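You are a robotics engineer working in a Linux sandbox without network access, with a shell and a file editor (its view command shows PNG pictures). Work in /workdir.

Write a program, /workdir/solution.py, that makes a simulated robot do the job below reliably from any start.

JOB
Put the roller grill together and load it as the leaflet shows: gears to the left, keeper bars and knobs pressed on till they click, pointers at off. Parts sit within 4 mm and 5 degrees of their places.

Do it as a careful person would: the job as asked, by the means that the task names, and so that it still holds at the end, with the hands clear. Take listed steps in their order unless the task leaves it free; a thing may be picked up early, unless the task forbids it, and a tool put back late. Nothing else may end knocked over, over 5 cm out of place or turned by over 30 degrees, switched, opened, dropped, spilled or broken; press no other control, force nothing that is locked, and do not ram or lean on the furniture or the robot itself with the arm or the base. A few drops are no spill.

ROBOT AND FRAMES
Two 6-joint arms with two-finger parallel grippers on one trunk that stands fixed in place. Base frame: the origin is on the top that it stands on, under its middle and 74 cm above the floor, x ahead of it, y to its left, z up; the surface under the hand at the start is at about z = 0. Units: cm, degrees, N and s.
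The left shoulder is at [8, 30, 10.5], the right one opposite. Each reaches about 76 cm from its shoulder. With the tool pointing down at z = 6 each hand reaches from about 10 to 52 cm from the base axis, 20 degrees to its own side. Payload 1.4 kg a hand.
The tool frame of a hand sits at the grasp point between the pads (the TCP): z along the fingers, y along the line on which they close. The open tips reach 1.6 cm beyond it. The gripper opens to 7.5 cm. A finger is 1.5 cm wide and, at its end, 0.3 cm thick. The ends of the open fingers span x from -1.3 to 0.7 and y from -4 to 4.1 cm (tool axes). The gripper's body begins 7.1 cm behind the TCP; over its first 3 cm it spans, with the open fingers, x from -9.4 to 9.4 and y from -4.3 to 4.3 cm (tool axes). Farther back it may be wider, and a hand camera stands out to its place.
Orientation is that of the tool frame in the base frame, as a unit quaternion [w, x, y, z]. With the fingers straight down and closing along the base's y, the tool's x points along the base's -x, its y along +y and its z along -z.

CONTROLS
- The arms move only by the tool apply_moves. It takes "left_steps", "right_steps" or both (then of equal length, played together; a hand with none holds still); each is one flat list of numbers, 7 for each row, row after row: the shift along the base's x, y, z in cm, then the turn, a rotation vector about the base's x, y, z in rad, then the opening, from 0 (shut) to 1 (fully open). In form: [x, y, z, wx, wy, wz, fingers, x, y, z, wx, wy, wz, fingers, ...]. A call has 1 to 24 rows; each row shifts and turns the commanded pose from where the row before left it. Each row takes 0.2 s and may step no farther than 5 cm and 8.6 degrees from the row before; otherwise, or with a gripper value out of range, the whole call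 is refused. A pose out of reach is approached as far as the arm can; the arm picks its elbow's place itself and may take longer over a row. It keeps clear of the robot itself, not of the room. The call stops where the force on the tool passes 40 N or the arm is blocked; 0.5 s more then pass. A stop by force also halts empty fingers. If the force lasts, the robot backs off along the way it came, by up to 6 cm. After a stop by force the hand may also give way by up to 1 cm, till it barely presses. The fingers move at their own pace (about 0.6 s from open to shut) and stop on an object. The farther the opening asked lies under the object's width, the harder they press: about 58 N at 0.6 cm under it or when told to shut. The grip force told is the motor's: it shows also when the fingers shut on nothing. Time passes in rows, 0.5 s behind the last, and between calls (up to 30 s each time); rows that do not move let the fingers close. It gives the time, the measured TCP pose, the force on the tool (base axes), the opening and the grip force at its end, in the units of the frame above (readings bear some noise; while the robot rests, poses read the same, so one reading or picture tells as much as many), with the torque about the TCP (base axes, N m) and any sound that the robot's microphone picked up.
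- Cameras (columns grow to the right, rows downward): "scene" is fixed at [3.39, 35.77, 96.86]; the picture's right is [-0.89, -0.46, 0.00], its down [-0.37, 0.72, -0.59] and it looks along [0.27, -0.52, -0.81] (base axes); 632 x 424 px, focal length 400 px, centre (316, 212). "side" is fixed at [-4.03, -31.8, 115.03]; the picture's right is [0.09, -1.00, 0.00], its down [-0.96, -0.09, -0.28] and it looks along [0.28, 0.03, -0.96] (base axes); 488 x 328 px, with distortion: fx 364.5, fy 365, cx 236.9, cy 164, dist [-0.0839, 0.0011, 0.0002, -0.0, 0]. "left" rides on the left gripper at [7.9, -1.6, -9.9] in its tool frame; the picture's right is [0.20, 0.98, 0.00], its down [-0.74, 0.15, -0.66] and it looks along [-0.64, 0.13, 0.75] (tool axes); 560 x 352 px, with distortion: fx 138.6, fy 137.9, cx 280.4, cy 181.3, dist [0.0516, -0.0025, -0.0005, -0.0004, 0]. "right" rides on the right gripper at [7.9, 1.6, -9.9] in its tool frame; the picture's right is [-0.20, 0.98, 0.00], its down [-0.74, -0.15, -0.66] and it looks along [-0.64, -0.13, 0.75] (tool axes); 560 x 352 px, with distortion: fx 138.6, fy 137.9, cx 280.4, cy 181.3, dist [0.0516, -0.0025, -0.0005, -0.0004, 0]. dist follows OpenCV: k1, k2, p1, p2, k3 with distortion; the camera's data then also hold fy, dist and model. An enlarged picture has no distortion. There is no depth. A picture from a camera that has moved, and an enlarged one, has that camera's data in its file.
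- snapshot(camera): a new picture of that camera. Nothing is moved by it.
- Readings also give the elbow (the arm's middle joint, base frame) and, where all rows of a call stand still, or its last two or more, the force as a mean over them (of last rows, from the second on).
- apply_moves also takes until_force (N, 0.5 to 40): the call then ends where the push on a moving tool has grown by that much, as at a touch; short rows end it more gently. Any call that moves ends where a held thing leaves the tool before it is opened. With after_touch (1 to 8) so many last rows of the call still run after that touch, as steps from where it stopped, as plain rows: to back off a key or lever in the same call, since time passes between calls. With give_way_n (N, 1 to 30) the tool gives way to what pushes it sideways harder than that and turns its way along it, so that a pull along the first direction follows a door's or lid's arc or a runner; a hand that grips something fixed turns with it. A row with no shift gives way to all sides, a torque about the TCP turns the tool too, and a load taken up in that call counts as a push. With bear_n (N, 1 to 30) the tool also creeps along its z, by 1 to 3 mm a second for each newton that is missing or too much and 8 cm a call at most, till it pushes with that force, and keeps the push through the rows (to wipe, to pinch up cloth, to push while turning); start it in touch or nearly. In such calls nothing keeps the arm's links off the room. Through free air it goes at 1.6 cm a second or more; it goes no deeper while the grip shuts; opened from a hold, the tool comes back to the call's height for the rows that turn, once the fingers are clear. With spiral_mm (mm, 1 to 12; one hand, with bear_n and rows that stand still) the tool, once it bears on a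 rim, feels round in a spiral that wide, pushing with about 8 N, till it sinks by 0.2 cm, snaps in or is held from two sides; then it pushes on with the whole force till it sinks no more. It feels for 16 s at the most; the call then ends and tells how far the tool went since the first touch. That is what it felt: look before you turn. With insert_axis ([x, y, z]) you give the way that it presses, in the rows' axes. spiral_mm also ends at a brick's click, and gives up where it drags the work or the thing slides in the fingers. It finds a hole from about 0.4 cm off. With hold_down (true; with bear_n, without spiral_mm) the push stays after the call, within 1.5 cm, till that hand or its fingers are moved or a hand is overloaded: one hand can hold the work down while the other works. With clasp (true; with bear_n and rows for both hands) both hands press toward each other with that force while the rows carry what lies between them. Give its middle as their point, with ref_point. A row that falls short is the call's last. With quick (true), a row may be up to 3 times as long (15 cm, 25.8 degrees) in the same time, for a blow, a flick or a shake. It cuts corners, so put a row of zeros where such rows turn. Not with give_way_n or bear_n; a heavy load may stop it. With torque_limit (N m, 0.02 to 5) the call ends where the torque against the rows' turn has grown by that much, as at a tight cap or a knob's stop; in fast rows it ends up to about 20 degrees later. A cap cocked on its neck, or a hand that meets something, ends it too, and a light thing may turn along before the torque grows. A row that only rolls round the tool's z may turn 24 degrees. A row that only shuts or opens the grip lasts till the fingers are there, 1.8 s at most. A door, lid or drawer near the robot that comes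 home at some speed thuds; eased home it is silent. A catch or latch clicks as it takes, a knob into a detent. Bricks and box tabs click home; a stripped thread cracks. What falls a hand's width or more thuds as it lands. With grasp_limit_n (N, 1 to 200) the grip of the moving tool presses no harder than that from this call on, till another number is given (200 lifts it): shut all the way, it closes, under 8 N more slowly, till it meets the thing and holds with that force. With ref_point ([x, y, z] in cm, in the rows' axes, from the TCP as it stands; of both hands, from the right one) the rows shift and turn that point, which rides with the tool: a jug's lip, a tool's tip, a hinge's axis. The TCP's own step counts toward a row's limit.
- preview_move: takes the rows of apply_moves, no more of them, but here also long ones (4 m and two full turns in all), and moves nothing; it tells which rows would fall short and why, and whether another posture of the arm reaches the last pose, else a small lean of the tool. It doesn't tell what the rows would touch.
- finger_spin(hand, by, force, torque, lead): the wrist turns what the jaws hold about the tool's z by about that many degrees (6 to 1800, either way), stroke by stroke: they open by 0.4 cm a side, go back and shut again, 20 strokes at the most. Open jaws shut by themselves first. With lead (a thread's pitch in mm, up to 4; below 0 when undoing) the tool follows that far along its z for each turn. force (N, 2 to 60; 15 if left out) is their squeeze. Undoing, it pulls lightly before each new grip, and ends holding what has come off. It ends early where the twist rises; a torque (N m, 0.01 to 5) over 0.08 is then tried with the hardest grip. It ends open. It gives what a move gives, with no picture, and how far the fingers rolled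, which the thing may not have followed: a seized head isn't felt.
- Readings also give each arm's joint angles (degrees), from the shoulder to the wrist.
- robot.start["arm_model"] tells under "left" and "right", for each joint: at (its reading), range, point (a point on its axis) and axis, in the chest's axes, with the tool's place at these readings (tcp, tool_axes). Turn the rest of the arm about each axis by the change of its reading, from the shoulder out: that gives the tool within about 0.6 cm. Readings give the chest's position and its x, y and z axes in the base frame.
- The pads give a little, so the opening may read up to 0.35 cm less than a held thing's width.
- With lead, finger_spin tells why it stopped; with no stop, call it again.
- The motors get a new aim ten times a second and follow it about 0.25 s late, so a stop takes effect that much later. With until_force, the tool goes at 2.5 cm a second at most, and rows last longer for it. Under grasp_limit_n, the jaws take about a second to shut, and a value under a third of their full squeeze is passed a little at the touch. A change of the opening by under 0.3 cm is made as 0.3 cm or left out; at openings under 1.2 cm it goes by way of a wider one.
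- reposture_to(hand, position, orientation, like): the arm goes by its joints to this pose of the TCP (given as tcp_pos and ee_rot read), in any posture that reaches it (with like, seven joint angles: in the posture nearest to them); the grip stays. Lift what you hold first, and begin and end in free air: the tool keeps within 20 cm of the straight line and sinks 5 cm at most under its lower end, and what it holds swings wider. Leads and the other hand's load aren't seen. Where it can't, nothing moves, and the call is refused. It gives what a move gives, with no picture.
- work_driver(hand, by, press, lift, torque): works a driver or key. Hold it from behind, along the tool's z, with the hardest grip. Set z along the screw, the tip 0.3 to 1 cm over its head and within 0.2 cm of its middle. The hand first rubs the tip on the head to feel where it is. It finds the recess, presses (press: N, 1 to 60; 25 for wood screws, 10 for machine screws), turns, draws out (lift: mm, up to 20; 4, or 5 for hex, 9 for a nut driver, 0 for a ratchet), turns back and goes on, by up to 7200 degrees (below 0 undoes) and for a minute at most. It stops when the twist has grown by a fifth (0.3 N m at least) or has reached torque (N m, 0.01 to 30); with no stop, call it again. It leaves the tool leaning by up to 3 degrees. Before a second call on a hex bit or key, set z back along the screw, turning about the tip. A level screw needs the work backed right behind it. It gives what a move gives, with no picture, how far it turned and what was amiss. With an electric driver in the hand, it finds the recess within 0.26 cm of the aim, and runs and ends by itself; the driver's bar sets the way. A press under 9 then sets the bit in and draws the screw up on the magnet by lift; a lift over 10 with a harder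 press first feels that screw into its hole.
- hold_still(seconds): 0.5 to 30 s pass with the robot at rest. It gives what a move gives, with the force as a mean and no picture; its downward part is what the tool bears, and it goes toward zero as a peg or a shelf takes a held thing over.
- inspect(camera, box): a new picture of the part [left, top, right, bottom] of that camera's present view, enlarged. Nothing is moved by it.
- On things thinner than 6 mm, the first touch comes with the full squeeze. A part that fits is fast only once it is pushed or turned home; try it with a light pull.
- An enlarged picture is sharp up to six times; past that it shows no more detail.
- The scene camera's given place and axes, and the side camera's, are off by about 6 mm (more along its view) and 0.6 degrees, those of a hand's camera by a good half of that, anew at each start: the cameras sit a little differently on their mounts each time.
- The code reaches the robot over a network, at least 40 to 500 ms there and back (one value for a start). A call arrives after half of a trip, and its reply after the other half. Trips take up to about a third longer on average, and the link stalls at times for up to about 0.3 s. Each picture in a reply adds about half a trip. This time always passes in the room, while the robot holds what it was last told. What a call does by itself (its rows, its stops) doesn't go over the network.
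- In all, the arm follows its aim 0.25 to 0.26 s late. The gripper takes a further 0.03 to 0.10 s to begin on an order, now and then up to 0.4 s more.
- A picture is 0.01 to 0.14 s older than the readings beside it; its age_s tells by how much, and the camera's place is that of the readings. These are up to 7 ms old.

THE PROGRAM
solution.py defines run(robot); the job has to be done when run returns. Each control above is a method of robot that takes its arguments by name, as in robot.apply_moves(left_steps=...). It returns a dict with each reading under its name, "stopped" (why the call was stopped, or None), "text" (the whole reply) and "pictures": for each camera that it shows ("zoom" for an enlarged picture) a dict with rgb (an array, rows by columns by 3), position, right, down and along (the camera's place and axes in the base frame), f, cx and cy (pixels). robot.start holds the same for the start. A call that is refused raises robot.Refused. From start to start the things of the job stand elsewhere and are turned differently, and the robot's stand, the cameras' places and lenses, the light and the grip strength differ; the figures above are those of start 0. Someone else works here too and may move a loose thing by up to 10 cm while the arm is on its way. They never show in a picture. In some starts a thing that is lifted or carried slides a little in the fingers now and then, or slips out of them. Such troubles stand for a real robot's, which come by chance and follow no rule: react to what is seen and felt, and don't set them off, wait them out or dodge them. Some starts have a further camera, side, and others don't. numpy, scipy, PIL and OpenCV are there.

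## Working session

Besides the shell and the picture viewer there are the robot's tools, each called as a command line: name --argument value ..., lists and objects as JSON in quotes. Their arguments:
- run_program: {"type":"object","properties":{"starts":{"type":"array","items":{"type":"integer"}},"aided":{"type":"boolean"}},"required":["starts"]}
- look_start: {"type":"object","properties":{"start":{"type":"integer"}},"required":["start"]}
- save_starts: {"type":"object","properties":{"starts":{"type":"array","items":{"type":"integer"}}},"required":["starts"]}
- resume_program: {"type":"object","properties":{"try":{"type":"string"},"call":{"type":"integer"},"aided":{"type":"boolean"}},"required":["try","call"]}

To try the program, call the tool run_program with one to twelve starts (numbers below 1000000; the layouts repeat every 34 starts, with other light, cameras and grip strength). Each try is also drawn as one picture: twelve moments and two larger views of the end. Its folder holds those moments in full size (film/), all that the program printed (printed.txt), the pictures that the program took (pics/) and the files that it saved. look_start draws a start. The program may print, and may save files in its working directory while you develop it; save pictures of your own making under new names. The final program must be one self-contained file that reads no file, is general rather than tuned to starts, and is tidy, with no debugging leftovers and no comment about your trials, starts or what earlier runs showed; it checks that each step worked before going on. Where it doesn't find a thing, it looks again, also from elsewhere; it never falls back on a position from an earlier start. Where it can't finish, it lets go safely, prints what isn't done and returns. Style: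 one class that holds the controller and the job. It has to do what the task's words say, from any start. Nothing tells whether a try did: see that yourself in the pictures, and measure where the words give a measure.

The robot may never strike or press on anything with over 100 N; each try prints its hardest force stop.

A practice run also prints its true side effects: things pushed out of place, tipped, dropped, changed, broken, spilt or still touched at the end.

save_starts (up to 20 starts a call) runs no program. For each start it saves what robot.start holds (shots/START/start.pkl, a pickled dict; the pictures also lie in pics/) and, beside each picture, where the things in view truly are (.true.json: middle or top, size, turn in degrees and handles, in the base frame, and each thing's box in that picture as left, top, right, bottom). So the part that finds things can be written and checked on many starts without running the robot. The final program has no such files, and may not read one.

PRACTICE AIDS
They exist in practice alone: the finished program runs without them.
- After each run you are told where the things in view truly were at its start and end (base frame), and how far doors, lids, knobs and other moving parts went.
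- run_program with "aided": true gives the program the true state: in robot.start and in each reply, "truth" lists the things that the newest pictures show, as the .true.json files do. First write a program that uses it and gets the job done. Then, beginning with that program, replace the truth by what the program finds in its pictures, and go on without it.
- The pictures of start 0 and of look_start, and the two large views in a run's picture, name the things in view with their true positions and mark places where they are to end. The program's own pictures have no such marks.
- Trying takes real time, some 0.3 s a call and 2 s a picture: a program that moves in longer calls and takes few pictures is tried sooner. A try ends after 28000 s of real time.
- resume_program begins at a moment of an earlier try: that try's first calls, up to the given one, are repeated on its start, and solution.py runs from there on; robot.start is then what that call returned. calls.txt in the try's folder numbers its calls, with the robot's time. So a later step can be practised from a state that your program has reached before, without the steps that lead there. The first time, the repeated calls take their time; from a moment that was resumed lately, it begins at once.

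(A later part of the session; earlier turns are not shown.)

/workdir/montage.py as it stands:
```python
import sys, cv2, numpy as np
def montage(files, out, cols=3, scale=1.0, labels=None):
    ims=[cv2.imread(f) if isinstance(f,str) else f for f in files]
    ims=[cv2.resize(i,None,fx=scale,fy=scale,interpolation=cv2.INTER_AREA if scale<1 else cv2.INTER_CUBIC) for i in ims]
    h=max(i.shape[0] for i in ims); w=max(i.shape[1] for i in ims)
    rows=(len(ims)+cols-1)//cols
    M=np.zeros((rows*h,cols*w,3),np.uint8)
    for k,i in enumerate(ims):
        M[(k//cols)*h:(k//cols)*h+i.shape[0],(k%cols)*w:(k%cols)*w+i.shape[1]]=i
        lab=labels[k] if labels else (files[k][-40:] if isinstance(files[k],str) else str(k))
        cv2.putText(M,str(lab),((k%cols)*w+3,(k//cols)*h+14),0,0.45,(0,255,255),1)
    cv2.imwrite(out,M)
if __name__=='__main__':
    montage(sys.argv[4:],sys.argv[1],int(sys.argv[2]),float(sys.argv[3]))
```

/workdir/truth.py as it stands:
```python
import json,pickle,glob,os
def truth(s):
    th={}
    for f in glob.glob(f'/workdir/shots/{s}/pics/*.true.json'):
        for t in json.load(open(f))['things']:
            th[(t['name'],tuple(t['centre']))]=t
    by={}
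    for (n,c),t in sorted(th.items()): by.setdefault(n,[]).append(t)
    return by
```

View /workdir/m.png

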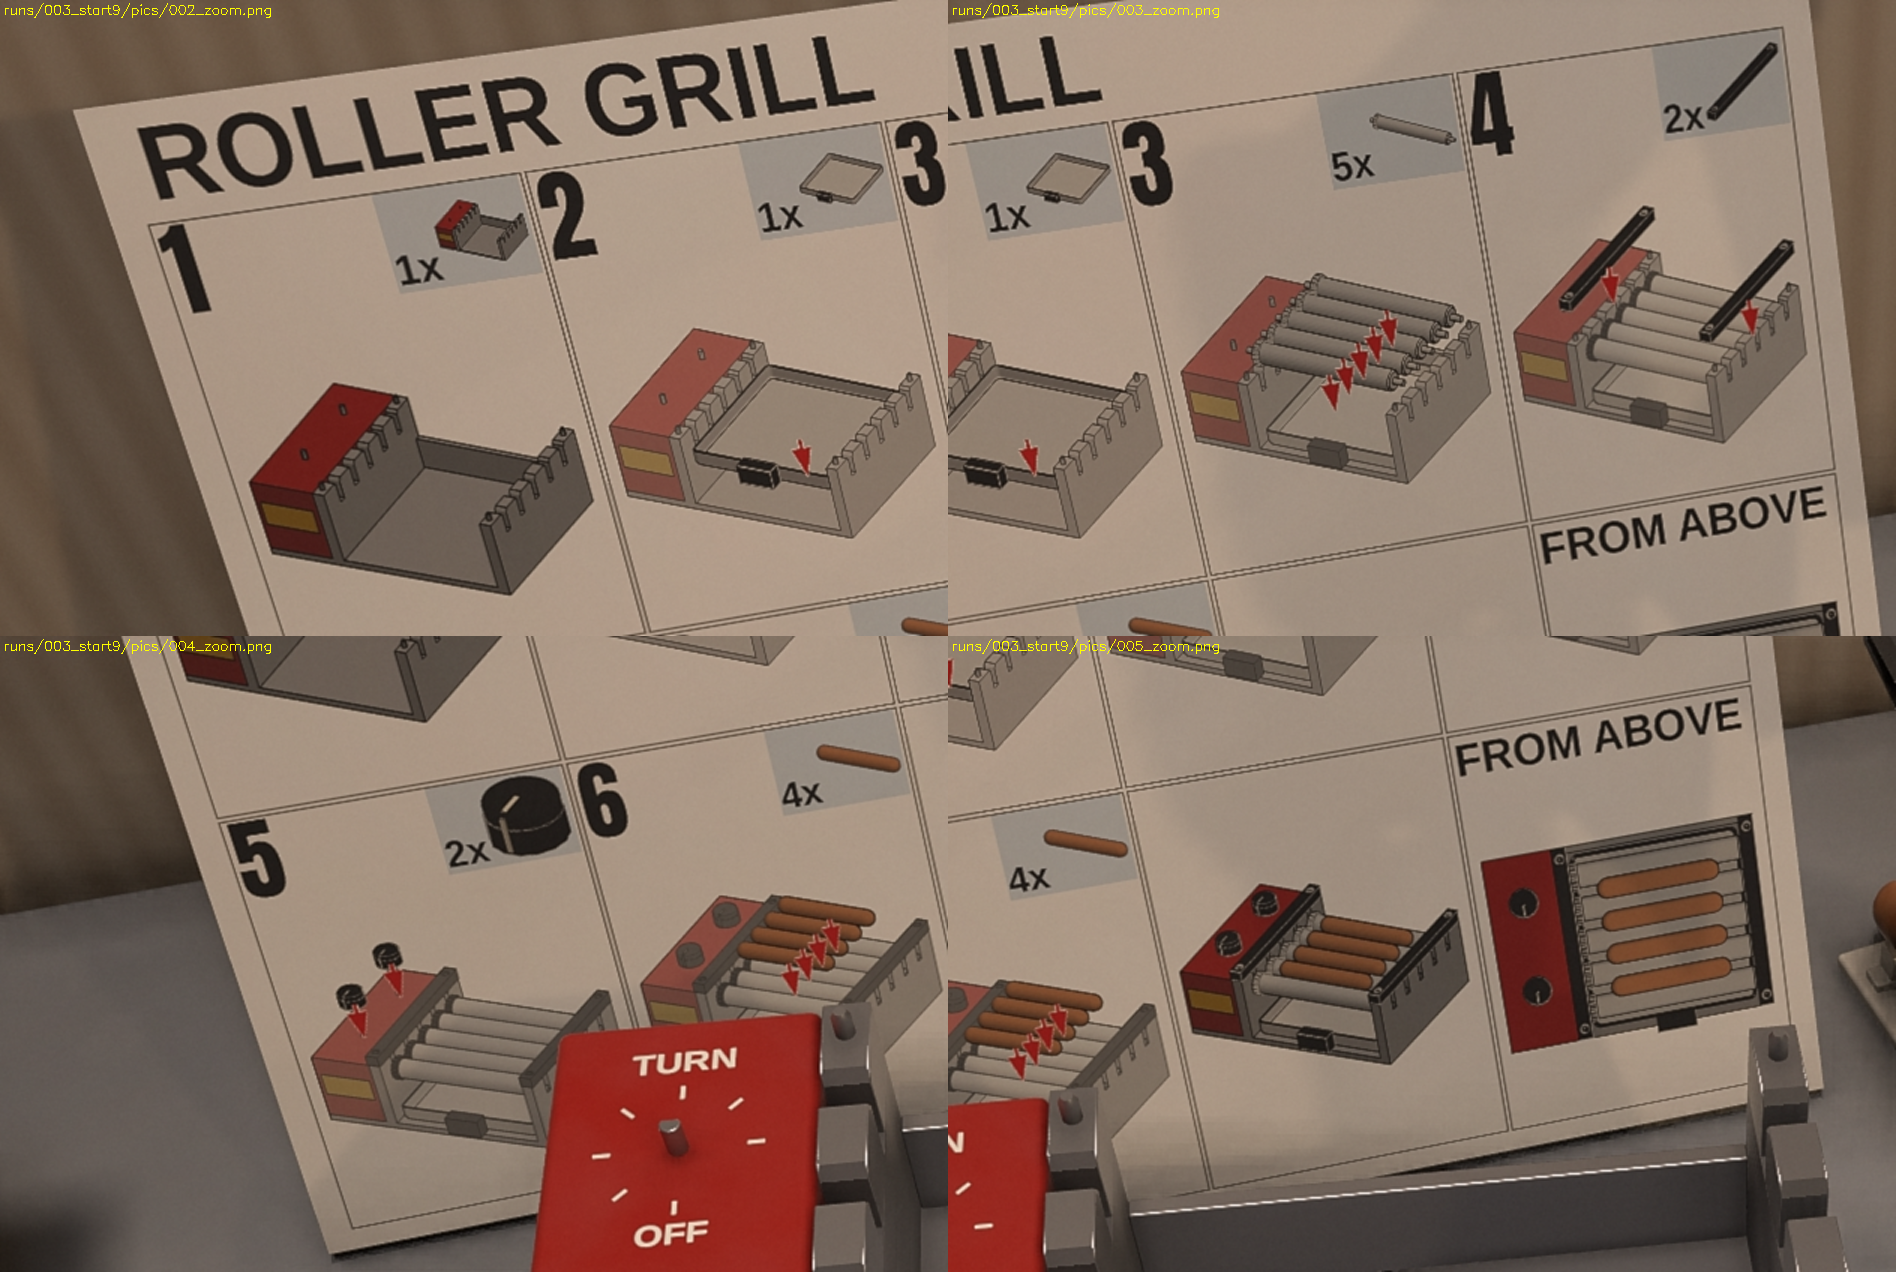

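View /workdir/m2.png

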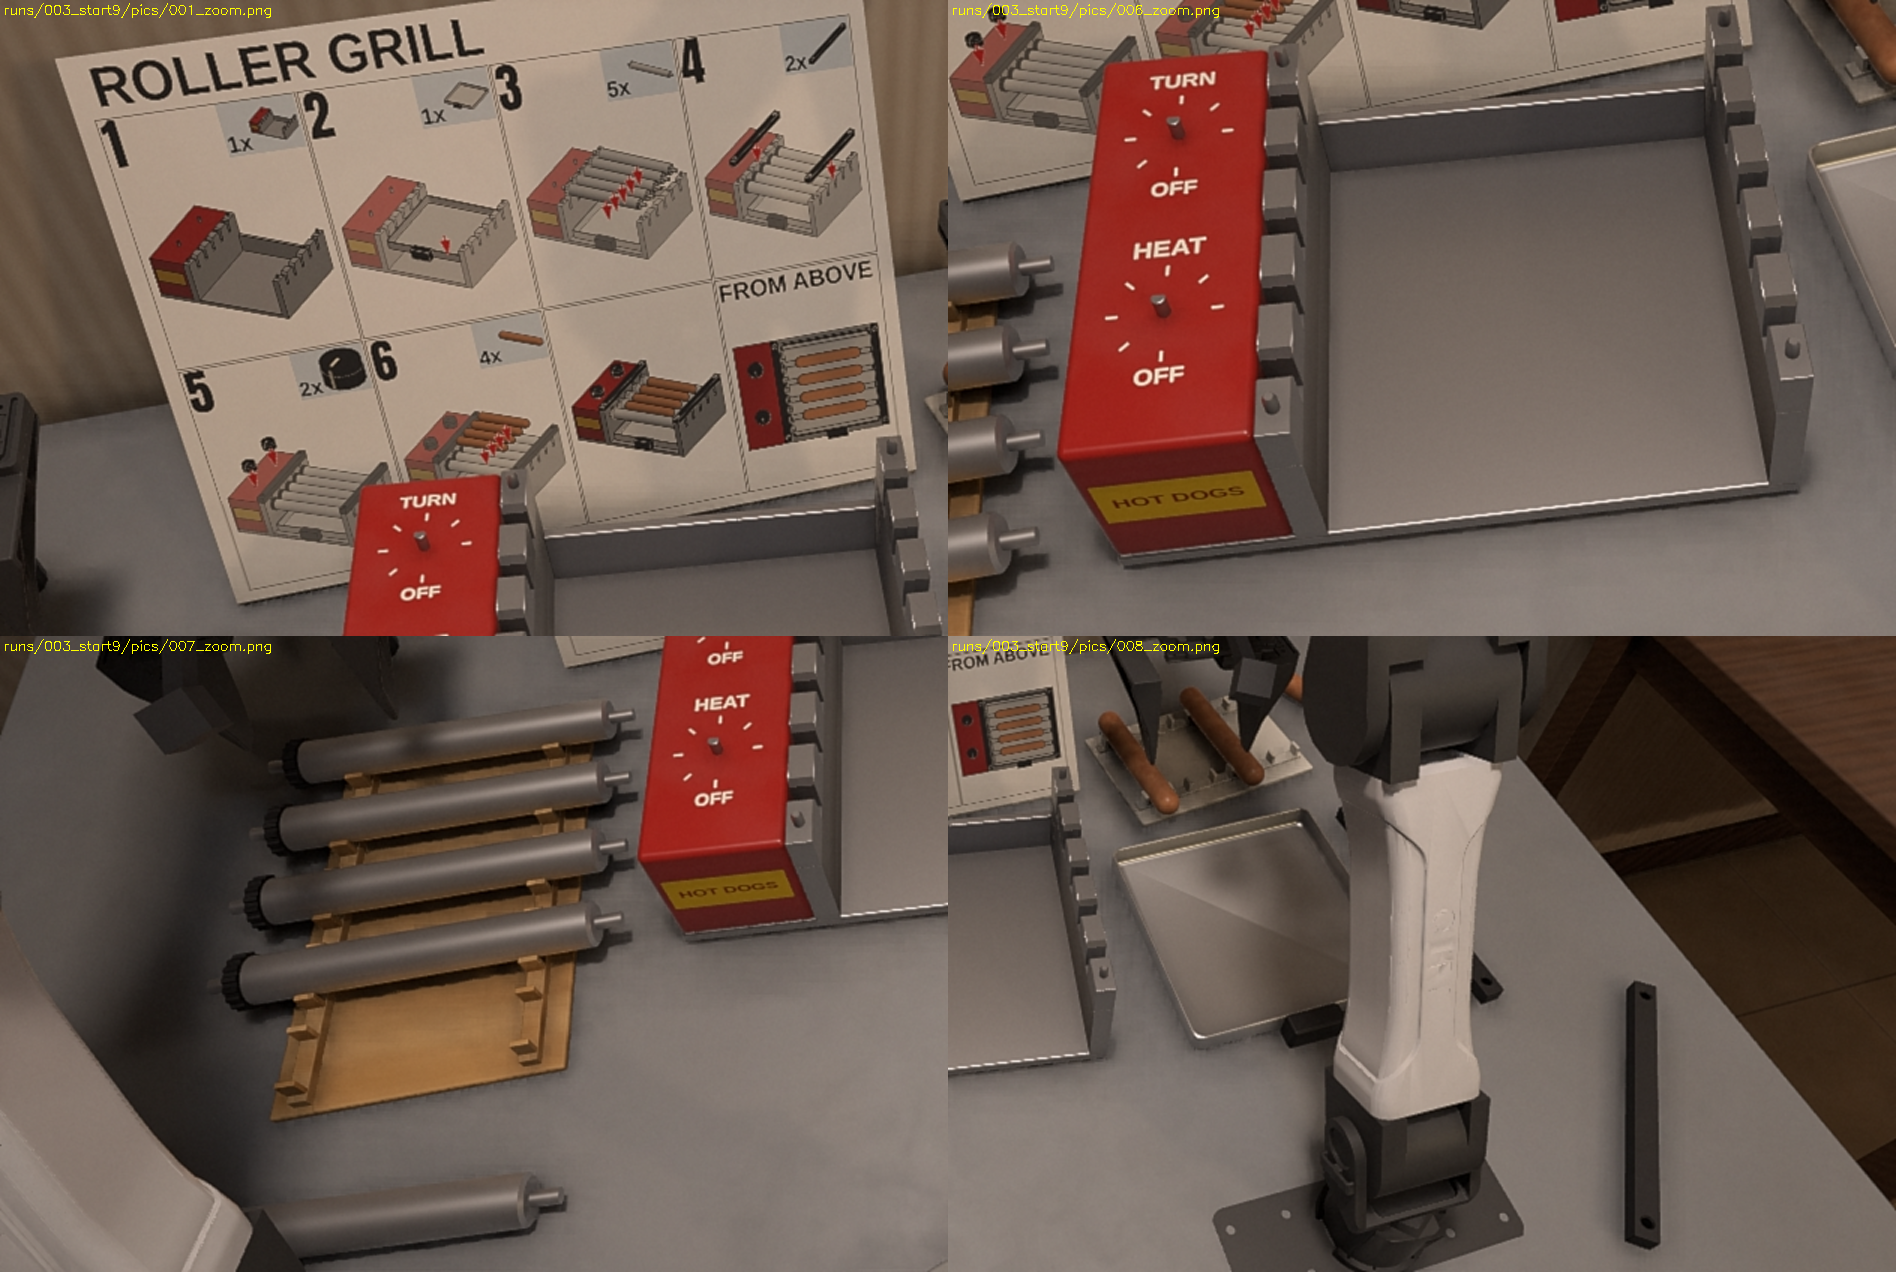

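View /workdir/runs/003_start9/film.png

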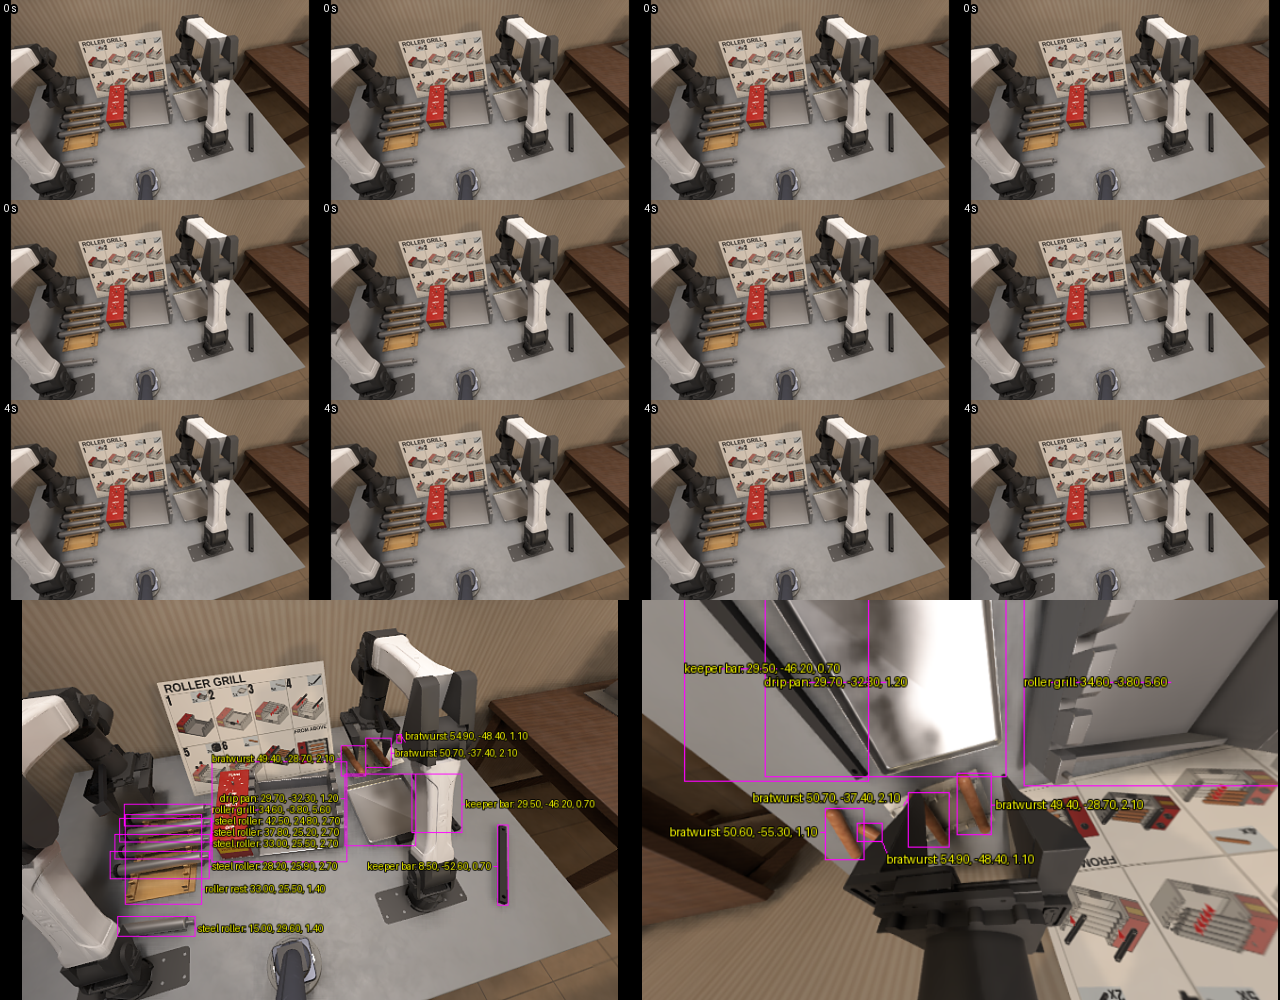

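```bash
cd /workdir
cat > kin.py <<'EOF'
import numpy as np, pickle
from scipy.spatial.transform import Rotation as Rot
def rodr(v):
    v=np.asarray(v,float); a=np.linalg.norm(v)
    if a<1e-12: return np.eye(3)
    k=v/a; K=np.array([[0,-k[2],k[1]],[k[2],0,-k[0]],[-k[1],k[0],0]])
    return np.eye(3)+np.sin(a)*K+(1-np.cos(a))*K@K
def quat(q): return Rot.from_quat([q[1],q[2],q[3],q[0]]).as_matrix()
IDX=[0,1,3,4,5,6]
class Kin:
    def __init__(s,start,side):
        m=start['arm_model'][side]
        C=np.array(start['chest axes']).T; c=np.array(start['chest position'])
        s.at=np.radians(m['at'])[IDX]; s.rng=np.radians(m['range'])[IDX]
        s.pt=np.array(m['point'])[IDX]@C.T+c
        s.ax=np.array(m['axis'])[IDX]@C.T; s.ax/=np.linalg.norm(s.ax,axis=1)[:,None]
        s.tcp=C@np.array(m['tcp'])+c
        U,_,V=np.linalg.svd(C@np.array(m['tool_axes']).T); s.R0=U@V
    def fk(s,q,full=False):
        R=np.eye(3); t=np.zeros(3); P=[];A=[]
        for i in range(6):
            P.append(R@s.pt[i]+t); A.append(R@s.ax[i])
            r=rodr(s.ax[i]*(q[i]-s.at[i]))
            t=t+R@(s.pt[i]-r@s.pt[i]); R=R@r
        if full: return R@s.tcp+t,R@s.R0,np.array(P),np.array(A)
        return R@s.tcp+t,R@s.R0
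    def ik(s,p,R,q0,it=40):
        q=np.array(q0,float)
        for k in range(it):
            p1,R1,P,A=s.fk(q,True)
            e=np.r_[p-p1,20*Rot.from_matrix(R@R1.T).as_rotvec()]
            if np.linalg.norm(e)<1e-3: break
            J=np.r_[np.cross(A,p1-P).T,20*A.T]
            d=np.linalg.solve(J.T@J+0.5*np.eye(6),J.T@e)
            d*=min(1,0.5/np.abs(d).max())
            q=np.clip(q+d,s.rng[:,0],s.rng[:,1])
        return q,np.linalg.norm(e)
def down(yaw=0,tilt=0,tdir=0):
    R=np.array([[-1,0,0],[0,1,0],[0,0,-1.]])
    t=np.radians(tdir)
    return rodr(np.radians(tilt)*np.array([np.sin(t),-np.cos(t),0]))@rodr([0,0,np.radians(yaw)])@R
if __name__=='__main__':
    np.set_printoptions(precision=2,suppress=True,linewidth=150)
    for st in (0,1,5):
      d=pickle.load(open(f'shots/{st}/start.pkl','rb'))
      for side in ('left','right'):
        k=Kin(d,side)
        p,R,P,A=k.fk(np.radians([0,0,90,0,90,0]),True)
        print(side,p,'\n',np.c_[P,A],'\n',R) if st==0 else print(p)
    k=Kin(d,'left')
    for z in (1,6,11,16,22,30):
        o=[]
        for tilt in (-30,-15,0,10,20,30,45,60,90):
            ok=[r for r in range(0,85) if (lambda x: x[1]<0.05)(k.ik(np.array([6+r,30,z]),down(0,tilt),k.at))]
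            o.append((tilt,min(ok),max(ok)) if ok else None)
        print(z,o)
EOF
python3 kin.py
```

```text
left [56.52 30.   38.52] 
 [[ 5.99 30.    6.43  0.    0.   -1.  ]
 [ 7.99 30.   10.52 -0.    1.    0.  ]
 [ 7.99 30.   36.92 -0.    1.    0.  ]
 [32.49 30.   42.92 -0.    1.   -0.  ]
 [39.89 30.   46.86  0.    0.    1.  ]
 [43.42 30.   42.92 -1.   -0.    0.  ]] 
 [[-0. -0.  1.]
 [ 0.  1.  0.]
 [-1.  0. -0.]]
right [ 56.51 -30.    38.52] 
 [[  5.99 -30.     6.43   0.     0.     1.  ]
 [  7.98 -30.    10.52  -0.     1.     0.  ]
 [  7.99 -29.99  36.92  -0.     1.     0.  ]
 [ 32.49 -29.99  42.92  -0.     1.    -0.  ]
 [ 39.88 -30.    46.87  -0.     0.    -1.  ]
 [ 43.42 -30.    42.92   1.     0.    -0.  ]] 
 [[-0. -0.  1.]
 [-0.  1.  0.]
 [-1. -0. -0.]]
[56.54 30.01 38.49]
[ 56.54 -30.    38.49]
[56.53 29.98 38.54]
[ 56.53 -30.02  38.53]
1 [(-30, 0, 30), (-15, 0, 39), (0, 0, 46), (10, 0, 51), (20, 2, 55), (30, 6, 60), (45, 13, 66), (60, 27, 71), (90, 52, 77)]
6 [(-30, 0, 24), (-15, 0, 35), (0, 1, 44), (10, 2, 49), (20, 2, 53), (30, 3, 58), (45, 10, 65), (60, 18, 71), (90, 44, 77)]
11 [None, (-15, 6, 27), (0, 5, 40), (10, 4, 46), (20, 4, 51), (30, 4, 56), (45, 6, 63), (60, 15, 69), (90, 33, 77)]
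16 [None, None, (0, 13, 32), (10, 9, 41), (20, 7, 48), (30, 6, 53), (45, 4, 60), (60, 10, 67), (90, 24, 76)]
22 [None, None, None, None, (20, 14, 41), (30, 10, 48), (45, 6, 56), (60, 3, 64), (90, 20, 75)]
30 [None, None, None, None, None, (30, 23, 35), (45, 11, 49), (60, 5, 58), (90, 10, 71)]
```

```bash
cd /workdir; cat > solution.py <<'EOF'
import numpy as np, time
def run(robot):
    print(dir(robot))
    def show(r):
        print(r['text']); print('PICS',list(r['pictures']), 'KEYS',[k for k in r if not k.startswith(('left_','right_'))]); print('---')
    t=time.time()
    r=robot.apply_moves(left_steps=[0,0,0,0,0,0,1]*2); show(r); print(time.time()-t)
    r=robot.apply_moves(left_steps=[0,0,0,0,0,0,1]*2); show(r)
    r=robot.apply_moves(left_steps=[0,0,2,0,-0.1,0,1]*5,right_steps=[0,0,2,0,-0.1,0,1]*5); show(r)
    r=robot.apply_moves(left_steps=[0,0,0,0,0,0,1]*2); show(r)
    r=robot.apply_moves(left_steps=[0,0,0,0,0,0,1]*2); show(r)
    r=robot.apply_moves(left_steps=[0.1,0,0,0,0,0,1]); show(r)
    r=robot.apply_moves(left_steps=[0.1,0,0,0,0,0,1]); show(r)
    r=robot.apply_moves(left_steps=[0.1,0,0,0,0,0,1]); show(r)
    r=robot.apply_moves(left_steps=[0.1,0,0,0,0,0,0]); show(r)
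    r=robot.hold_still(seconds=0.5); show(r)
    r=robot.snapshot(camera='left'); show(r)
    r=robot.inspect(camera='left',box=[180,110,380,290]); show(r)
    r=robot.inspect(camera='right',box=[180,110,380,290]); show(r)
    r=robot.inspect(camera='right',box=[0,0,560,352]); show(r)
    r=robot.preview_move(left_steps=[30,0,0,0,0,0,1]); show(r)
    r=robot.inspect(camera='scene',box=[300,20,460,180]); show(r)
    r=robot.inspect(camera='scene',box=[0,40,200,240]); show(r)
    print(time.time()-t)
EOF
```

```text
(no output)
```

run_program --starts '[9]'

```text
start 9: the program ran to its end; ended at 16 s after 17 calls; force stops 0; side effects: none; picture: runs/004_start9/film.png
truly, at the start (base frame, cm): roller grill middle [34.6, -3.8, 5.6], turned -98.0 degrees; drip pan middle [29.7, -32.3, 1.2], turned -89.0 degrees; steel roller middle [15.0, 29.6, 1.4], turned -98.0 degrees; steel roller middle [28.2, 25.9, 2.7], turned -94.0 degrees; steel roller middle [33.0, 25.5, 2.7], turned -94.0 degrees; steel roller middle [37.8, 25.2, 2.7], turned -94.0 degrees; steel roller middle [42.5, 24.8, 2.7], turned -94.0 degrees; bratwurst middle [49.4, -28.7, 2.1], turned 9.0 degrees; bratwurst middle [50.6, -55.3, 1.1], turned 165.0 degrees; bratwurst middle [50.7, -37.4, 2.1], turned 9.0 degrees; bratwurst middle [54.9, -48.4, 1.1], turned -153.0 degrees; keeper bar middle [29.5, -46.2, 0.7], turned -84.0 degrees; dial knob middle [54.1, 31.8, 1.0], turned -117.0 degrees; keeper bar middle [8.5, -52.6, 0.7], turned 54.0 degrees; dial knob middle [60.7, 38.3, 1.0], turned -22.0 degrees; roller rest middle [33.0, 25.5, 1.4], turned -94.0 degrees
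truly, at the end (base frame, cm): roller grill middle [34.6, -3.8, 5.6], turned -98.0 degrees; drip pan middle [29.7, -32.3, 1.2], turned -89.0 degrees; steel roller middle [15.0, 29.6, 1.4], turned -98.0 degrees; steel roller middle [28.2, 25.9, 2.7], turned -94.0 degrees; steel roller middle [33.0, 25.5, 2.7], turned -94.0 degrees; steel roller middle [37.8, 25.2, 2.7], turned -94.0 degrees; steel roller middle [42.5, 24.8, 2.7], turned -94.0 degrees; bratwurst middle [49.4, -28.7, 2.1], turned 9.0 degrees; bratwurst middle [50.6, -55.3, 1.1], turned 165.0 degrees; bratwurst middle [50.7, -37.4, 2.1], turned 9.0 degrees; bratwurst middle [54.9, -48.4, 1.1], turned -153.0 degrees; keeper bar middle [29.5, -46.2, 0.7], turned -84.0 degrees; dial knob middle [54.1, 31.8, 1.0], turned -117.0 degrees; keeper bar middle [8.5, -52.6, 0.7], turned 54.0 degrees; dial knob middle [60.7, 38.3, 1.0], turned -22.0 degrees; roller rest middle [33.0, 25.5, 1.4], turned -94.0 degrees
e: [1.6, 0.0, 1.2]
right_moment: [0.0, 0.06, 0.04]
right_width: 7.5
right_grip_force: 0.0
right_joint angles: [1.2, 1.7, 0.0, 80.1, 69.7, 89.6, 1.2]
right_elbow: [8.8, -29.88, 36.9]
left joints allow a turn about the tool's z of: [120.0, -120.0]
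chest position: [0.01, -0.01, 10.51]
chest axes: [[1.0, 0.0, 0.0], [0.0, 1.0, 0.0], [0.0, 0.0, 1.0]]
head pan, tilt: [-14.8, 52.3]
PICS [] KEYS ['stopped', 'text', 'time', "left joints allow a turn about the tool's z of", 'chest position', 'chest axes', 'head pan, tilt', 'pictures']
---
time: 12.4
left_tcp_pos: [40.08, 29.09, 20.74]
left_ee_rot: [0.24, -0.001, 0.971, -0.016]
left_contact_force: [0.6, 0.1, 0.8]
left_mean force: [0.62, -0.27, 0.9]
left_moment: [-0.02, 0.05, 0.0]
left_width: 0.0
left_grip_force: 42.6
left_joint angles: [0.7, 1.2, 0.0, 86.1, 64.8, 88.5, 1.1]
left_elbow: [8.61, 30.01, 36.9]
right_tcp_pos: [39.74, -29.1, 23.12]
right_ee_rot: [0.246, -0.002, 0.969, 0.009]
right_contact_force: [2.0, 0.5, 1.5]
right_mean force: [1.99, -0.15, 1.92]
right_moment: [0.01, 0.05, 0.04]
right_width: 7.5
right_grip_force: 0.0
right_joint angles: [1.2, 1.7, 0.0, 80.1, 69.7, 89.6, 1.2]
right_elbow: [8.8, -29.88, 36.9]
chest position: [0.01, -0.01, 10.51]
chest axes: [[1.0, 0.0, 0.0], [0.0, 1.0, 0.0], [0.0, 0.0, 1.0]]
head pan, tilt: [-14.8, 52.3]
PICS [] KEYS ['stopped', 'text', 'time', 'chest position', 'chest axes', 'head pan, tilt', 'pictures']
---
taken
PICS ['left'] KEYS ['stopped', 'text', 'taken', 'pictures']
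---
1.98 times; it has an f, cx and cy of its own
PICS ['zoom'] KEYS ['stopped', 'text', '1.98 times; it has an f, cx and cy of its own', 'pictures']
---
1.98 times; it has an f, cx and cy of its own
PICS ['zoom'] KEYS ['stopped', 'text', '1.98 times; it has an f, cx and cy of its own', 'pictures']
---
1.06 times; it has an f, cx and cy of its own
PICS ['zoom'] KEYS ['stopped', 'text', '1.06 times; it has an f, cx and cy of its own', 'pictures']
---
left hand would fall short: row 1 (row 1: joint 4 at its end (1 is at the shoulder); short by 15.5 cm and 0.0 degrees; no clear posture reaches the last pose from here)
PICS [] KEYS ['stopped', 'text', 'left hand would fall short', 'pictures']
---
2.65 times; it has an f, cx and cy of its own
PICS ['zoom'] KEYS ['stopped', 'text', '2.65 times; it has an f, cx and cy of its own', 'pictures']
---
2.12 times; it has an f, cx and cy of its own
PICS ['zoom'] KEYS ['stopped', 'text', '2.12 times; it has an f, cx and cy of its own', 'pictures']
---
5.679571151733398
```

```bash
cd /workdir; grep -E "^(time|left_tcp|left_ee|PICS|\[|[0-9]|left_width|left_contact|stopped)" runs/004_start9/printed.txt | cut -c1-330 | head -70; ls runs/004_start9/pics;  cat runs/004_start9/pics/*_zoom.json; python3 montage.py m.png 3 1 runs/004_start9/pics/01*.png
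```

```text
['Refused', '__class__', '__delattr__', '__dict__', '__dir__', '__doc__', '__eq__', '__firstlineno__', '__format__', '__ge__', '__getattr__', '__getattribute__', '__getstate__', '__gt__', '__hash__', '__init__', '__init_subclass__', '__le__', '__lt__', '__module__', '__ne__', '__new__', '__reduce__', '__reduce_ex__', '__repr__',
time: 1.1
left_tcp_pos: [39.96, 29.12, 10.76]
left_ee_rot: [0.002, -0.004, 1.0, -0.012]
left_contact_force: [-0.3, 0.1, 0.1]
left_width: 7.5
PICS [] KEYS ['stopped', 'text', 'time', "left joints allow a turn about the tool's z of", 'chest position', 'chest axes', 'head pan, tilt', 'pictures']
0.30722713470458984
time: 2.3
left_tcp_pos: [39.96, 29.12, 10.76]
left_ee_rot: [0.002, -0.004, 1.0, -0.012]
left_contact_force: [0.7, 0.4, 0.2]
left_width: 7.5
PICS [] KEYS ['stopped', 'text', 'time', "left joints allow a turn about the tool's z of", 'chest position', 'chest axes', 'head pan, tilt', 'pictures']
time: 4.2
left_tcp_pos: [39.92, 29.05, 20.89]
left_ee_rot: [0.238, -0.001, 0.971, -0.017]
left_contact_force: [2.4, 0.3, 1.8]
left_width: 7.5
PICS [] KEYS ['stopped', 'text', 'time', "left joints allow a turn about the tool's z of", "right joints allow a turn about the tool's z of", 'chest position', 'chest axes', 'head pan, tilt', 'pictures']
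time: 5.5
left_tcp_pos: [39.97, 29.04, 20.84]
left_ee_rot: [0.238, -0.001, 0.971, -0.017]
left_contact_force: [2.4, -0.7, 1.9]
left_width: 7.5
PICS [] KEYS ['stopped', 'text', 'time', "left joints allow a turn about the tool's z of", 'chest position', 'chest axes', 'head pan, tilt', 'pictures']
time: 6.7
left_tcp_pos: [39.96, 29.04, 20.84]
left_ee_rot: [0.238, -0.001, 0.971, -0.017]
left_contact_force: [1.6, 0.4, 1.7]
left_width: 7.5
PICS [] KEYS ['stopped', 'text', 'time', "left joints allow a turn about the tool's z of", 'chest position', 'chest axes', 'head pan, tilt', 'pictures']
time: 7.7
left_tcp_pos: [40.0, 29.04, 20.81]
left_ee_rot: [0.238, -0.001, 0.971, -0.017]
left_contact_force: [2.4, -0.1, 1.3]
left_width: 7.5
PICS [] KEYS ['stopped', 'text', 'time', "left joints allow a turn about the tool's z of", 'chest position', 'chest axes', 'head pan, tilt', 'pictures']
time: 8.7
left_tcp_pos: [39.98, 29.05, 20.75]
left_ee_rot: [0.238, -0.001, 0.971, -0.017]
left_contact_force: [2.7, 0.3, 2.2]
left_width: 7.5
PICS [] KEYS ['stopped', 'text', 'time', "left joints allow a turn about the tool's z of", 'chest position', 'chest axes', 'head pan, tilt', 'pictures']
time: 9.7
left_tcp_pos: [40.05, 29.03, 20.75]
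left_ee_rot: [0.24, 0.0, 0.971, -0.017]
left_contact_force: [1.4, 0.4, 0.6]
left_width: 7.5
PICS [] KEYS ['stopped', 'text', 'time', "left joints allow a turn about the tool's z of", 'chest position', 'chest axes', 'head pan, tilt', 'pictures']
time: 11.1
left_tcp_pos: [40.09, 29.09, 20.75]
left_ee_rot: [0.24, -0.001, 0.971, -0.016]
left_contact_force: [1.6, -0.9, 0.2]
left_width: 0.0
PICS [] KEYS ['stopped', 'text', 'time', "left joints allow a turn about the tool's z of", 'chest position', 'chest axes', 'head pan, tilt', 'pictures']
time: 12.4
left_tcp_pos: [40.08, 29.09, 20.74]
left_ee_rot: [0.24, -0.001, 0.971, -0.016]
left_contact_force: [0.6, 0.1, 0.8]
left_width: 0.0
PICS [] KEYS ['stopped', 'text', 'time', 'chest position', 'chest axes', 'head pan, tilt', 'pictures']
PICS ['left'] KEYS ['stopped', 'text', 'taken', 'pictures']
1.98 times; it has an f, cx and cy of its own
PICS ['zoom'] KEYS ['stopped', 'text', '1.98 times; it has an f, cx and cy of its own', 'pictures']
1.98 times; it has an f, cx and cy of its own
PICS ['zoom'] KEYS ['stopped', 'text', '1.98 times; it has an f, cx and cy of its own', 'pictures']
1.06 times; it has an f, cx and cy of its own
PICS ['zoom'] KEYS ['stopped', 'text', '1.06 times; it has an f, cx and cy of its own', 'pictures']
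PICS [] KEYS ['stopped', 'text', 'left hand would fall short', 'pictures']
000_left.json
000_left.png
000_right.json
000_right.png
000_scene.json
000_scene.png
000_side.json
000_side.png
013_left.json
013_left.png
014_zoom.json
014_zoom.png
015_zoom.json
015_zoom.png
016_zoom.json
016_zoom.png
018_zoom.json
018_zoom.png
019_zoom.json
019_zoom.png
{"position": [28.41, 27.61, 25.87], "right": [-0.1752, 0.9765, -0.1257], "down": [0.347, 0.1807, 0.9203], "along": [0.9214, 0.1176, -0.3705], "f": 274.4, "cx": 280.5, "cy": 139.7, "age_s": 0.046}{"position": [28.05, -27.58, 28.12], "right": [0.1705, 0.9788, 0.1136], "down": [0.3364, -0.1663, 0.9269], "along": [0.9261, -0.1198, -0.3576], "f": 274.4, "cx": 280.5, "cy": 139.7, "age_s": 0.028}{"position": [28.04, -27.58, 28.12], "right": [0.1705, 0.9788, 0.1136], "down": [0.3365, -0.1663, 0.9269], "along": [0.9261, -0.1198, -0.3576], "f": 146.5, "cx": 279.8, "cy": 179.4, "age_s": 0.032}{"position": [-8.41, -2.01, 63.35], "right": [-0.255, -0.9669, 0.0], "down": [-0.7647, 0.2017, -0.6121], "along": [0.5918, -0.1561, -0.7908], "f": 788.0, "cx": 146.4, "cy": 508.8, "age_s": 0.035}{"position": [-8.41, -2.01, 63.35], "right": [-0.255, -0.9669, 0.0], "down": [-0.7647, 0.2017, -0.6121], "along": [0.5918, -0.1561, -0.7908], "f": 630.4, "cx": 669.9, "cy": 364.6, "age_s": 0.016}
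```

View /workdir/m.png

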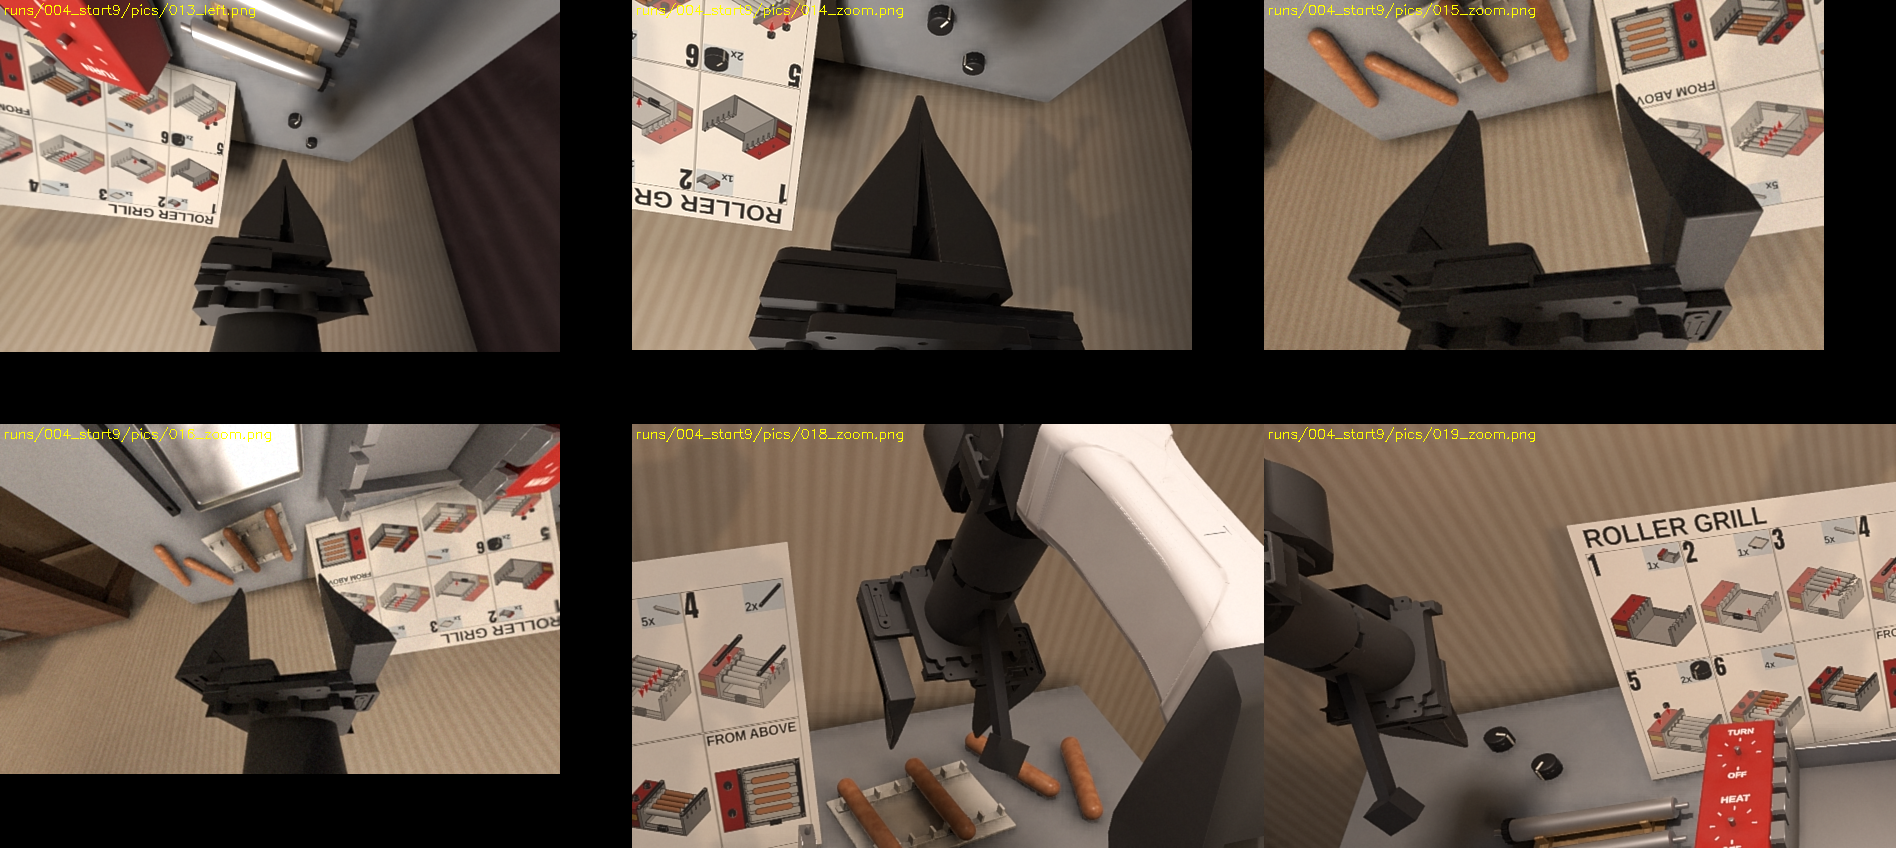

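```bash
cd /workdir; cat > explib.py <<'EOF'
class Rig:
    def __init__(s,robot):
        s.robot=robot; s.r=robot.start
        s.kin={a:Kin(robot.start,a) for a in ('left','right')}
        s.cmd={a:s.pose(a) for a in s.kin}; s.op={a:1.0 for a in s.kin}
        s.log=[]
    def pose(s,a): return np.array(s.r[a+'_tcp_pos']),quat(s.r[a+'_ee_rot'])
    def q(s,a): return np.radians(s.r[a+'_joint angles'])[IDX]
    def rows(s,a,poses,op=None,**kw):
        if op is not None: s.op[a]=op
        p0,R0=s.cmd[a]; out=[]
        for p,R in poses:
            out.append([*(p-p0),*Rot.from_matrix(R@R0.T).as_rotvec(),s.op[a]]); p0,R0=p,R
        for i in range(0,len(out),24):
            s.r=s.robot.apply_moves(**{a+'_steps':[float(x) for r in out[i:i+24] for x in r]},**kw)
            if s.r['stopped']: print('STOP',s.r['stopped']); s.cmd[a]=s.pose(a); return False
        s.cmd[a]=(p0,R0); return True
    def line(s,a,p,R,step=3,op=None,**kw):
        p=np.array(p,float); p0,R0=s.cmd[a]; w=Rot.from_matrix(R@R0.T).as_rotvec()
        n=int(max(np.linalg.norm(p-p0)/step,np.linalg.norm(w)/0.12)+1)
        return s.rows(a,[(p0+(p-p0)*k/n,rodr(w*k/n)@R0) for k in range(1,n+1)],op,**kw)
    def joint(s,a,p,R,op=None):
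        k=s.kin[a]; q0,_=k.ik(*s.cmd[a],s.q(a)); q1,e=k.ik(np.array(p,float),R,q0,100)
        if e>0.1: print('unreachable',p,e); return False
        n=int(np.abs(q1-q0).sum()/0.13+np.abs(q1-q0).max()/0.15+1)
        return s.rows(a,[k.fk(q0+(q1-q0)*i/n) for i in range(1,n+1)],op)
    def shot(s,cam,box=None,tag=''):
        r=s.robot.inspect(camera=cam,box=[int(b) for b in box]) if box is not None else s.robot.snapshot(camera=cam)
        pic=r['pictures']['zoom' if box is not None else cam]
        s.log.append(dict(cam=cam,pic=pic,tag=tag,r={k:v for k,v in s.r.items() if k not in('pictures','text')},cmd=dict(s.cmd)))
        return pic
    def save(s): pickle.dump(dict(log=s.log,start=s.robot.start),open('log.pkl','wb'))
def proj(pic,P):
    d=np.atleast_2d(P)-pic['position']; z=d@pic['along']
    return np.c_[pic['cx']+pic['f']*(d@pic['right'])/z,pic['cy']+pic['f']*(d@pic['down'])/z]
def aim(a,cam_pos,target,roll=0):
    """tool pose with given camera position looking roughly at target"""
    pass
EOF
cat > mkexp.sh <<'EOF'
#!/bin/bash
( sed '/^if __name__/,$d' kin.py; cat explib.py; cat $1 ) > solution.py
EOF
chmod +x mkexp.sh
cat > e1.py <<'EOF'
def run(robot):
    g=Rig(robot)
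    S=robot.start['pictures']['scene']
    def zs(P,half=32):
        u,v=proj(S,np.array(P,float))[0]; g.shot('scene',[u-half*1.49,v-half,u+half*1.49,v+half])
    g.line('left',[36,29,20],down(0,25)); g.line('right',[36,-29,20],down(0,25))
    for P in ([27,3,9],[40,3,9],[25,-16,9],[40,-18,9],[29,-18,2],[27,35,2],[27,15,2],[54,32,1],[20,-33,1],[0,-57,1]): zs(P,36)
    for a,p,R in [('left',[38,6,17],down(-35,25,-35)),('left',[33,0,15],down(-60,20,-45)),('left',[30,-5,15],down(-90,30,-55)),('left',[40,5,16],down(20,25,-35)),
                  ('left',[36,29,20],down(0,25)),
                  ('right',[38,-14,16],down(30,20,25)),('right',[34,-10,16],down(80,25,35)),('right',[38,5,16],down(60,35,45)),('right',[40,-12,16],down(-10,25,25)),
                  ('right',[30,-32,12],down(0,5)),('right',[22,-32,8],down(0,0)),('right',[36,-46,8],down(0,0))]:
        g.joint(a,p,R); g.shot(a,[0,0,560,352]); g.shot(a,[140,0,420,176])
    g.save()
EOF
./mkexp.sh e1.py
```

```text
(no output)
```

run_program --starts '[9]'

```text
start 9: the program ran to its end; ended at 70 s after 49 calls; force stops 0; side effects: none; picture: runs/005_start9/film.png
truly, at the start (base frame, cm): roller grill middle [34.6, -3.8, 5.6], turned -98.0 degrees; drip pan middle [29.7, -32.3, 1.2], turned -89.0 degrees; steel roller middle [15.0, 29.6, 1.4], turned -98.0 degrees; steel roller middle [28.2, 25.9, 2.7], turned -94.0 degrees; steel roller middle [33.0, 25.5, 2.7], turned -94.0 degrees; steel roller middle [37.8, 25.2, 2.7], turned -94.0 degrees; steel roller middle [42.5, 24.8, 2.7], turned -94.0 degrees; bratwurst middle [49.4, -28.7, 2.1], turned 9.0 degrees; bratwurst middle [50.6, -55.3, 1.1], turned 165.0 degrees; bratwurst middle [50.7, -37.4, 2.1], turned 9.0 degrees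; bratwurst middle [54.9, -48.4, 1.1], turned -153.0 degrees; keeper bar middle [29.5, -46.2, 0.7], turned -84.0 degrees; dial knob middle [54.1, 31.8, 1.0], turned -117.0 degrees; keeper bar middle [8.5, -52.6, 0.7], turned 54.0 degrees; dial knob middle [60.7, 38.3, 1.0], turned -22.0 degrees; roller rest middle [33.0, 25.5, 1.4], turned -94.0 degrees
truly, at the end (base frame, cm): roller grill middle [34.6, -3.8, 5.6], turned -98.0 degrees; drip pan middle [29.7, -32.3, 1.2], turned -89.0 degrees; steel roller middle [15.0, 29.6, 1.4], turned -98.0 degrees; steel roller middle [28.2, 25.9, 2.7], turned -94.0 degrees; steel roller middle [33.0, 25.5, 2.7], turned -94.0 degrees; steel roller middle [37.8, 25.2, 2.7], turned -94.0 degrees; steel roller middle [42.5, 24.8, 2.7], turned -94.0 degrees; bratwurst middle [49.4, -28.7, 2.1], turned 9.0 degrees; bratwurst middle [50.6, -55.3, 1.1], turned 165.0 degrees; bratwurst middle [50.7, -37.4, 2.1], turned 9.0 degrees; bratwurst middle [54.9, -48.4, 1.1], turned -153.0 degrees; keeper bar middle [29.5, -46.2, 0.7], turned -84.0 degrees; dial knob middle [54.1, 31.8, 1.0], turned -117.0 degrees; keeper bar middle [8.5, -52.6, 0.7], turned 54.0 degrees; dial knob middle [60.7, 38.3, 1.0], turned -22.0 degrees; sausage board middle [50.4, -35.2, 1.1], turned 9.0 degrees
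```

```bash
cd /workdir; ls runs/005_start9 runs/005_start9/pics | tr '\n' ' '; cat runs/005_start9/printed.txt; python3 montage.py m.png 3 1 $(ls runs/005_start9/pics/*zoom.png | head -9);  python3 montage.py m2.png 4 0.85 $(ls runs/005_start9/pics/*zoom.png | tail -24 | awk 'NR%2==1')
```

```text
runs/005_start9: calls.txt film film.png log.pkl pics printed.txt solution.py  runs/005_start9/pics: 000_left.json 000_left.png 000_right.json 000_right.png 000_scene.json 000_scene.png 000_side.json 000_side.png 003_zoom.json 003_zoom.png 004_zoom.json 004_zoom.png 005_zoom.json 005_zoom.png 006_zoom.json 006_zoom.png 007_zoom.json 007_zoom.png 009_zoom.json 009_zoom.png 010_zoom.json 010_zoom.png 011_zoom.json 011_zoom.png 012_zoom.json 012_zoom.png 013_zoom.json 013_zoom.png 016_zoom.json 016_zoom.png 017_zoom.json 017_zoom.png 019_zoom.json 019_zoom.png 020_zoom.json 020_zoom.png 023_zoom.json 023_zoom.png 024_zoom.json 024_zoom.png 028_zoom.json 028_zoom.png 029_zoom.json 029_zoom.png 032_zoom.json 032_zoom.png 033_zoom.json 033_zoom.png 035_zoom.json 035_zoom.png 036_zoom.json 036_zoom.png 039_zoom.json 039_zoom.png 040_zoom.json 040_zoom.png 042_zoom.json 042_zoom.png 044_zoom.json 044_zoom.png 047_zoom.json 047_zoom.png 048_zoom.json 048_zoom.png 051_zoom.json 051_zoom.png 052_zoom.json 052_zoom.png 054_zoom.json 054_zoom.png 055_zoom.json 055_zoom.png 058_zoom.json 058_zoom.png 059_zoom.json 059_zoom.png 
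```

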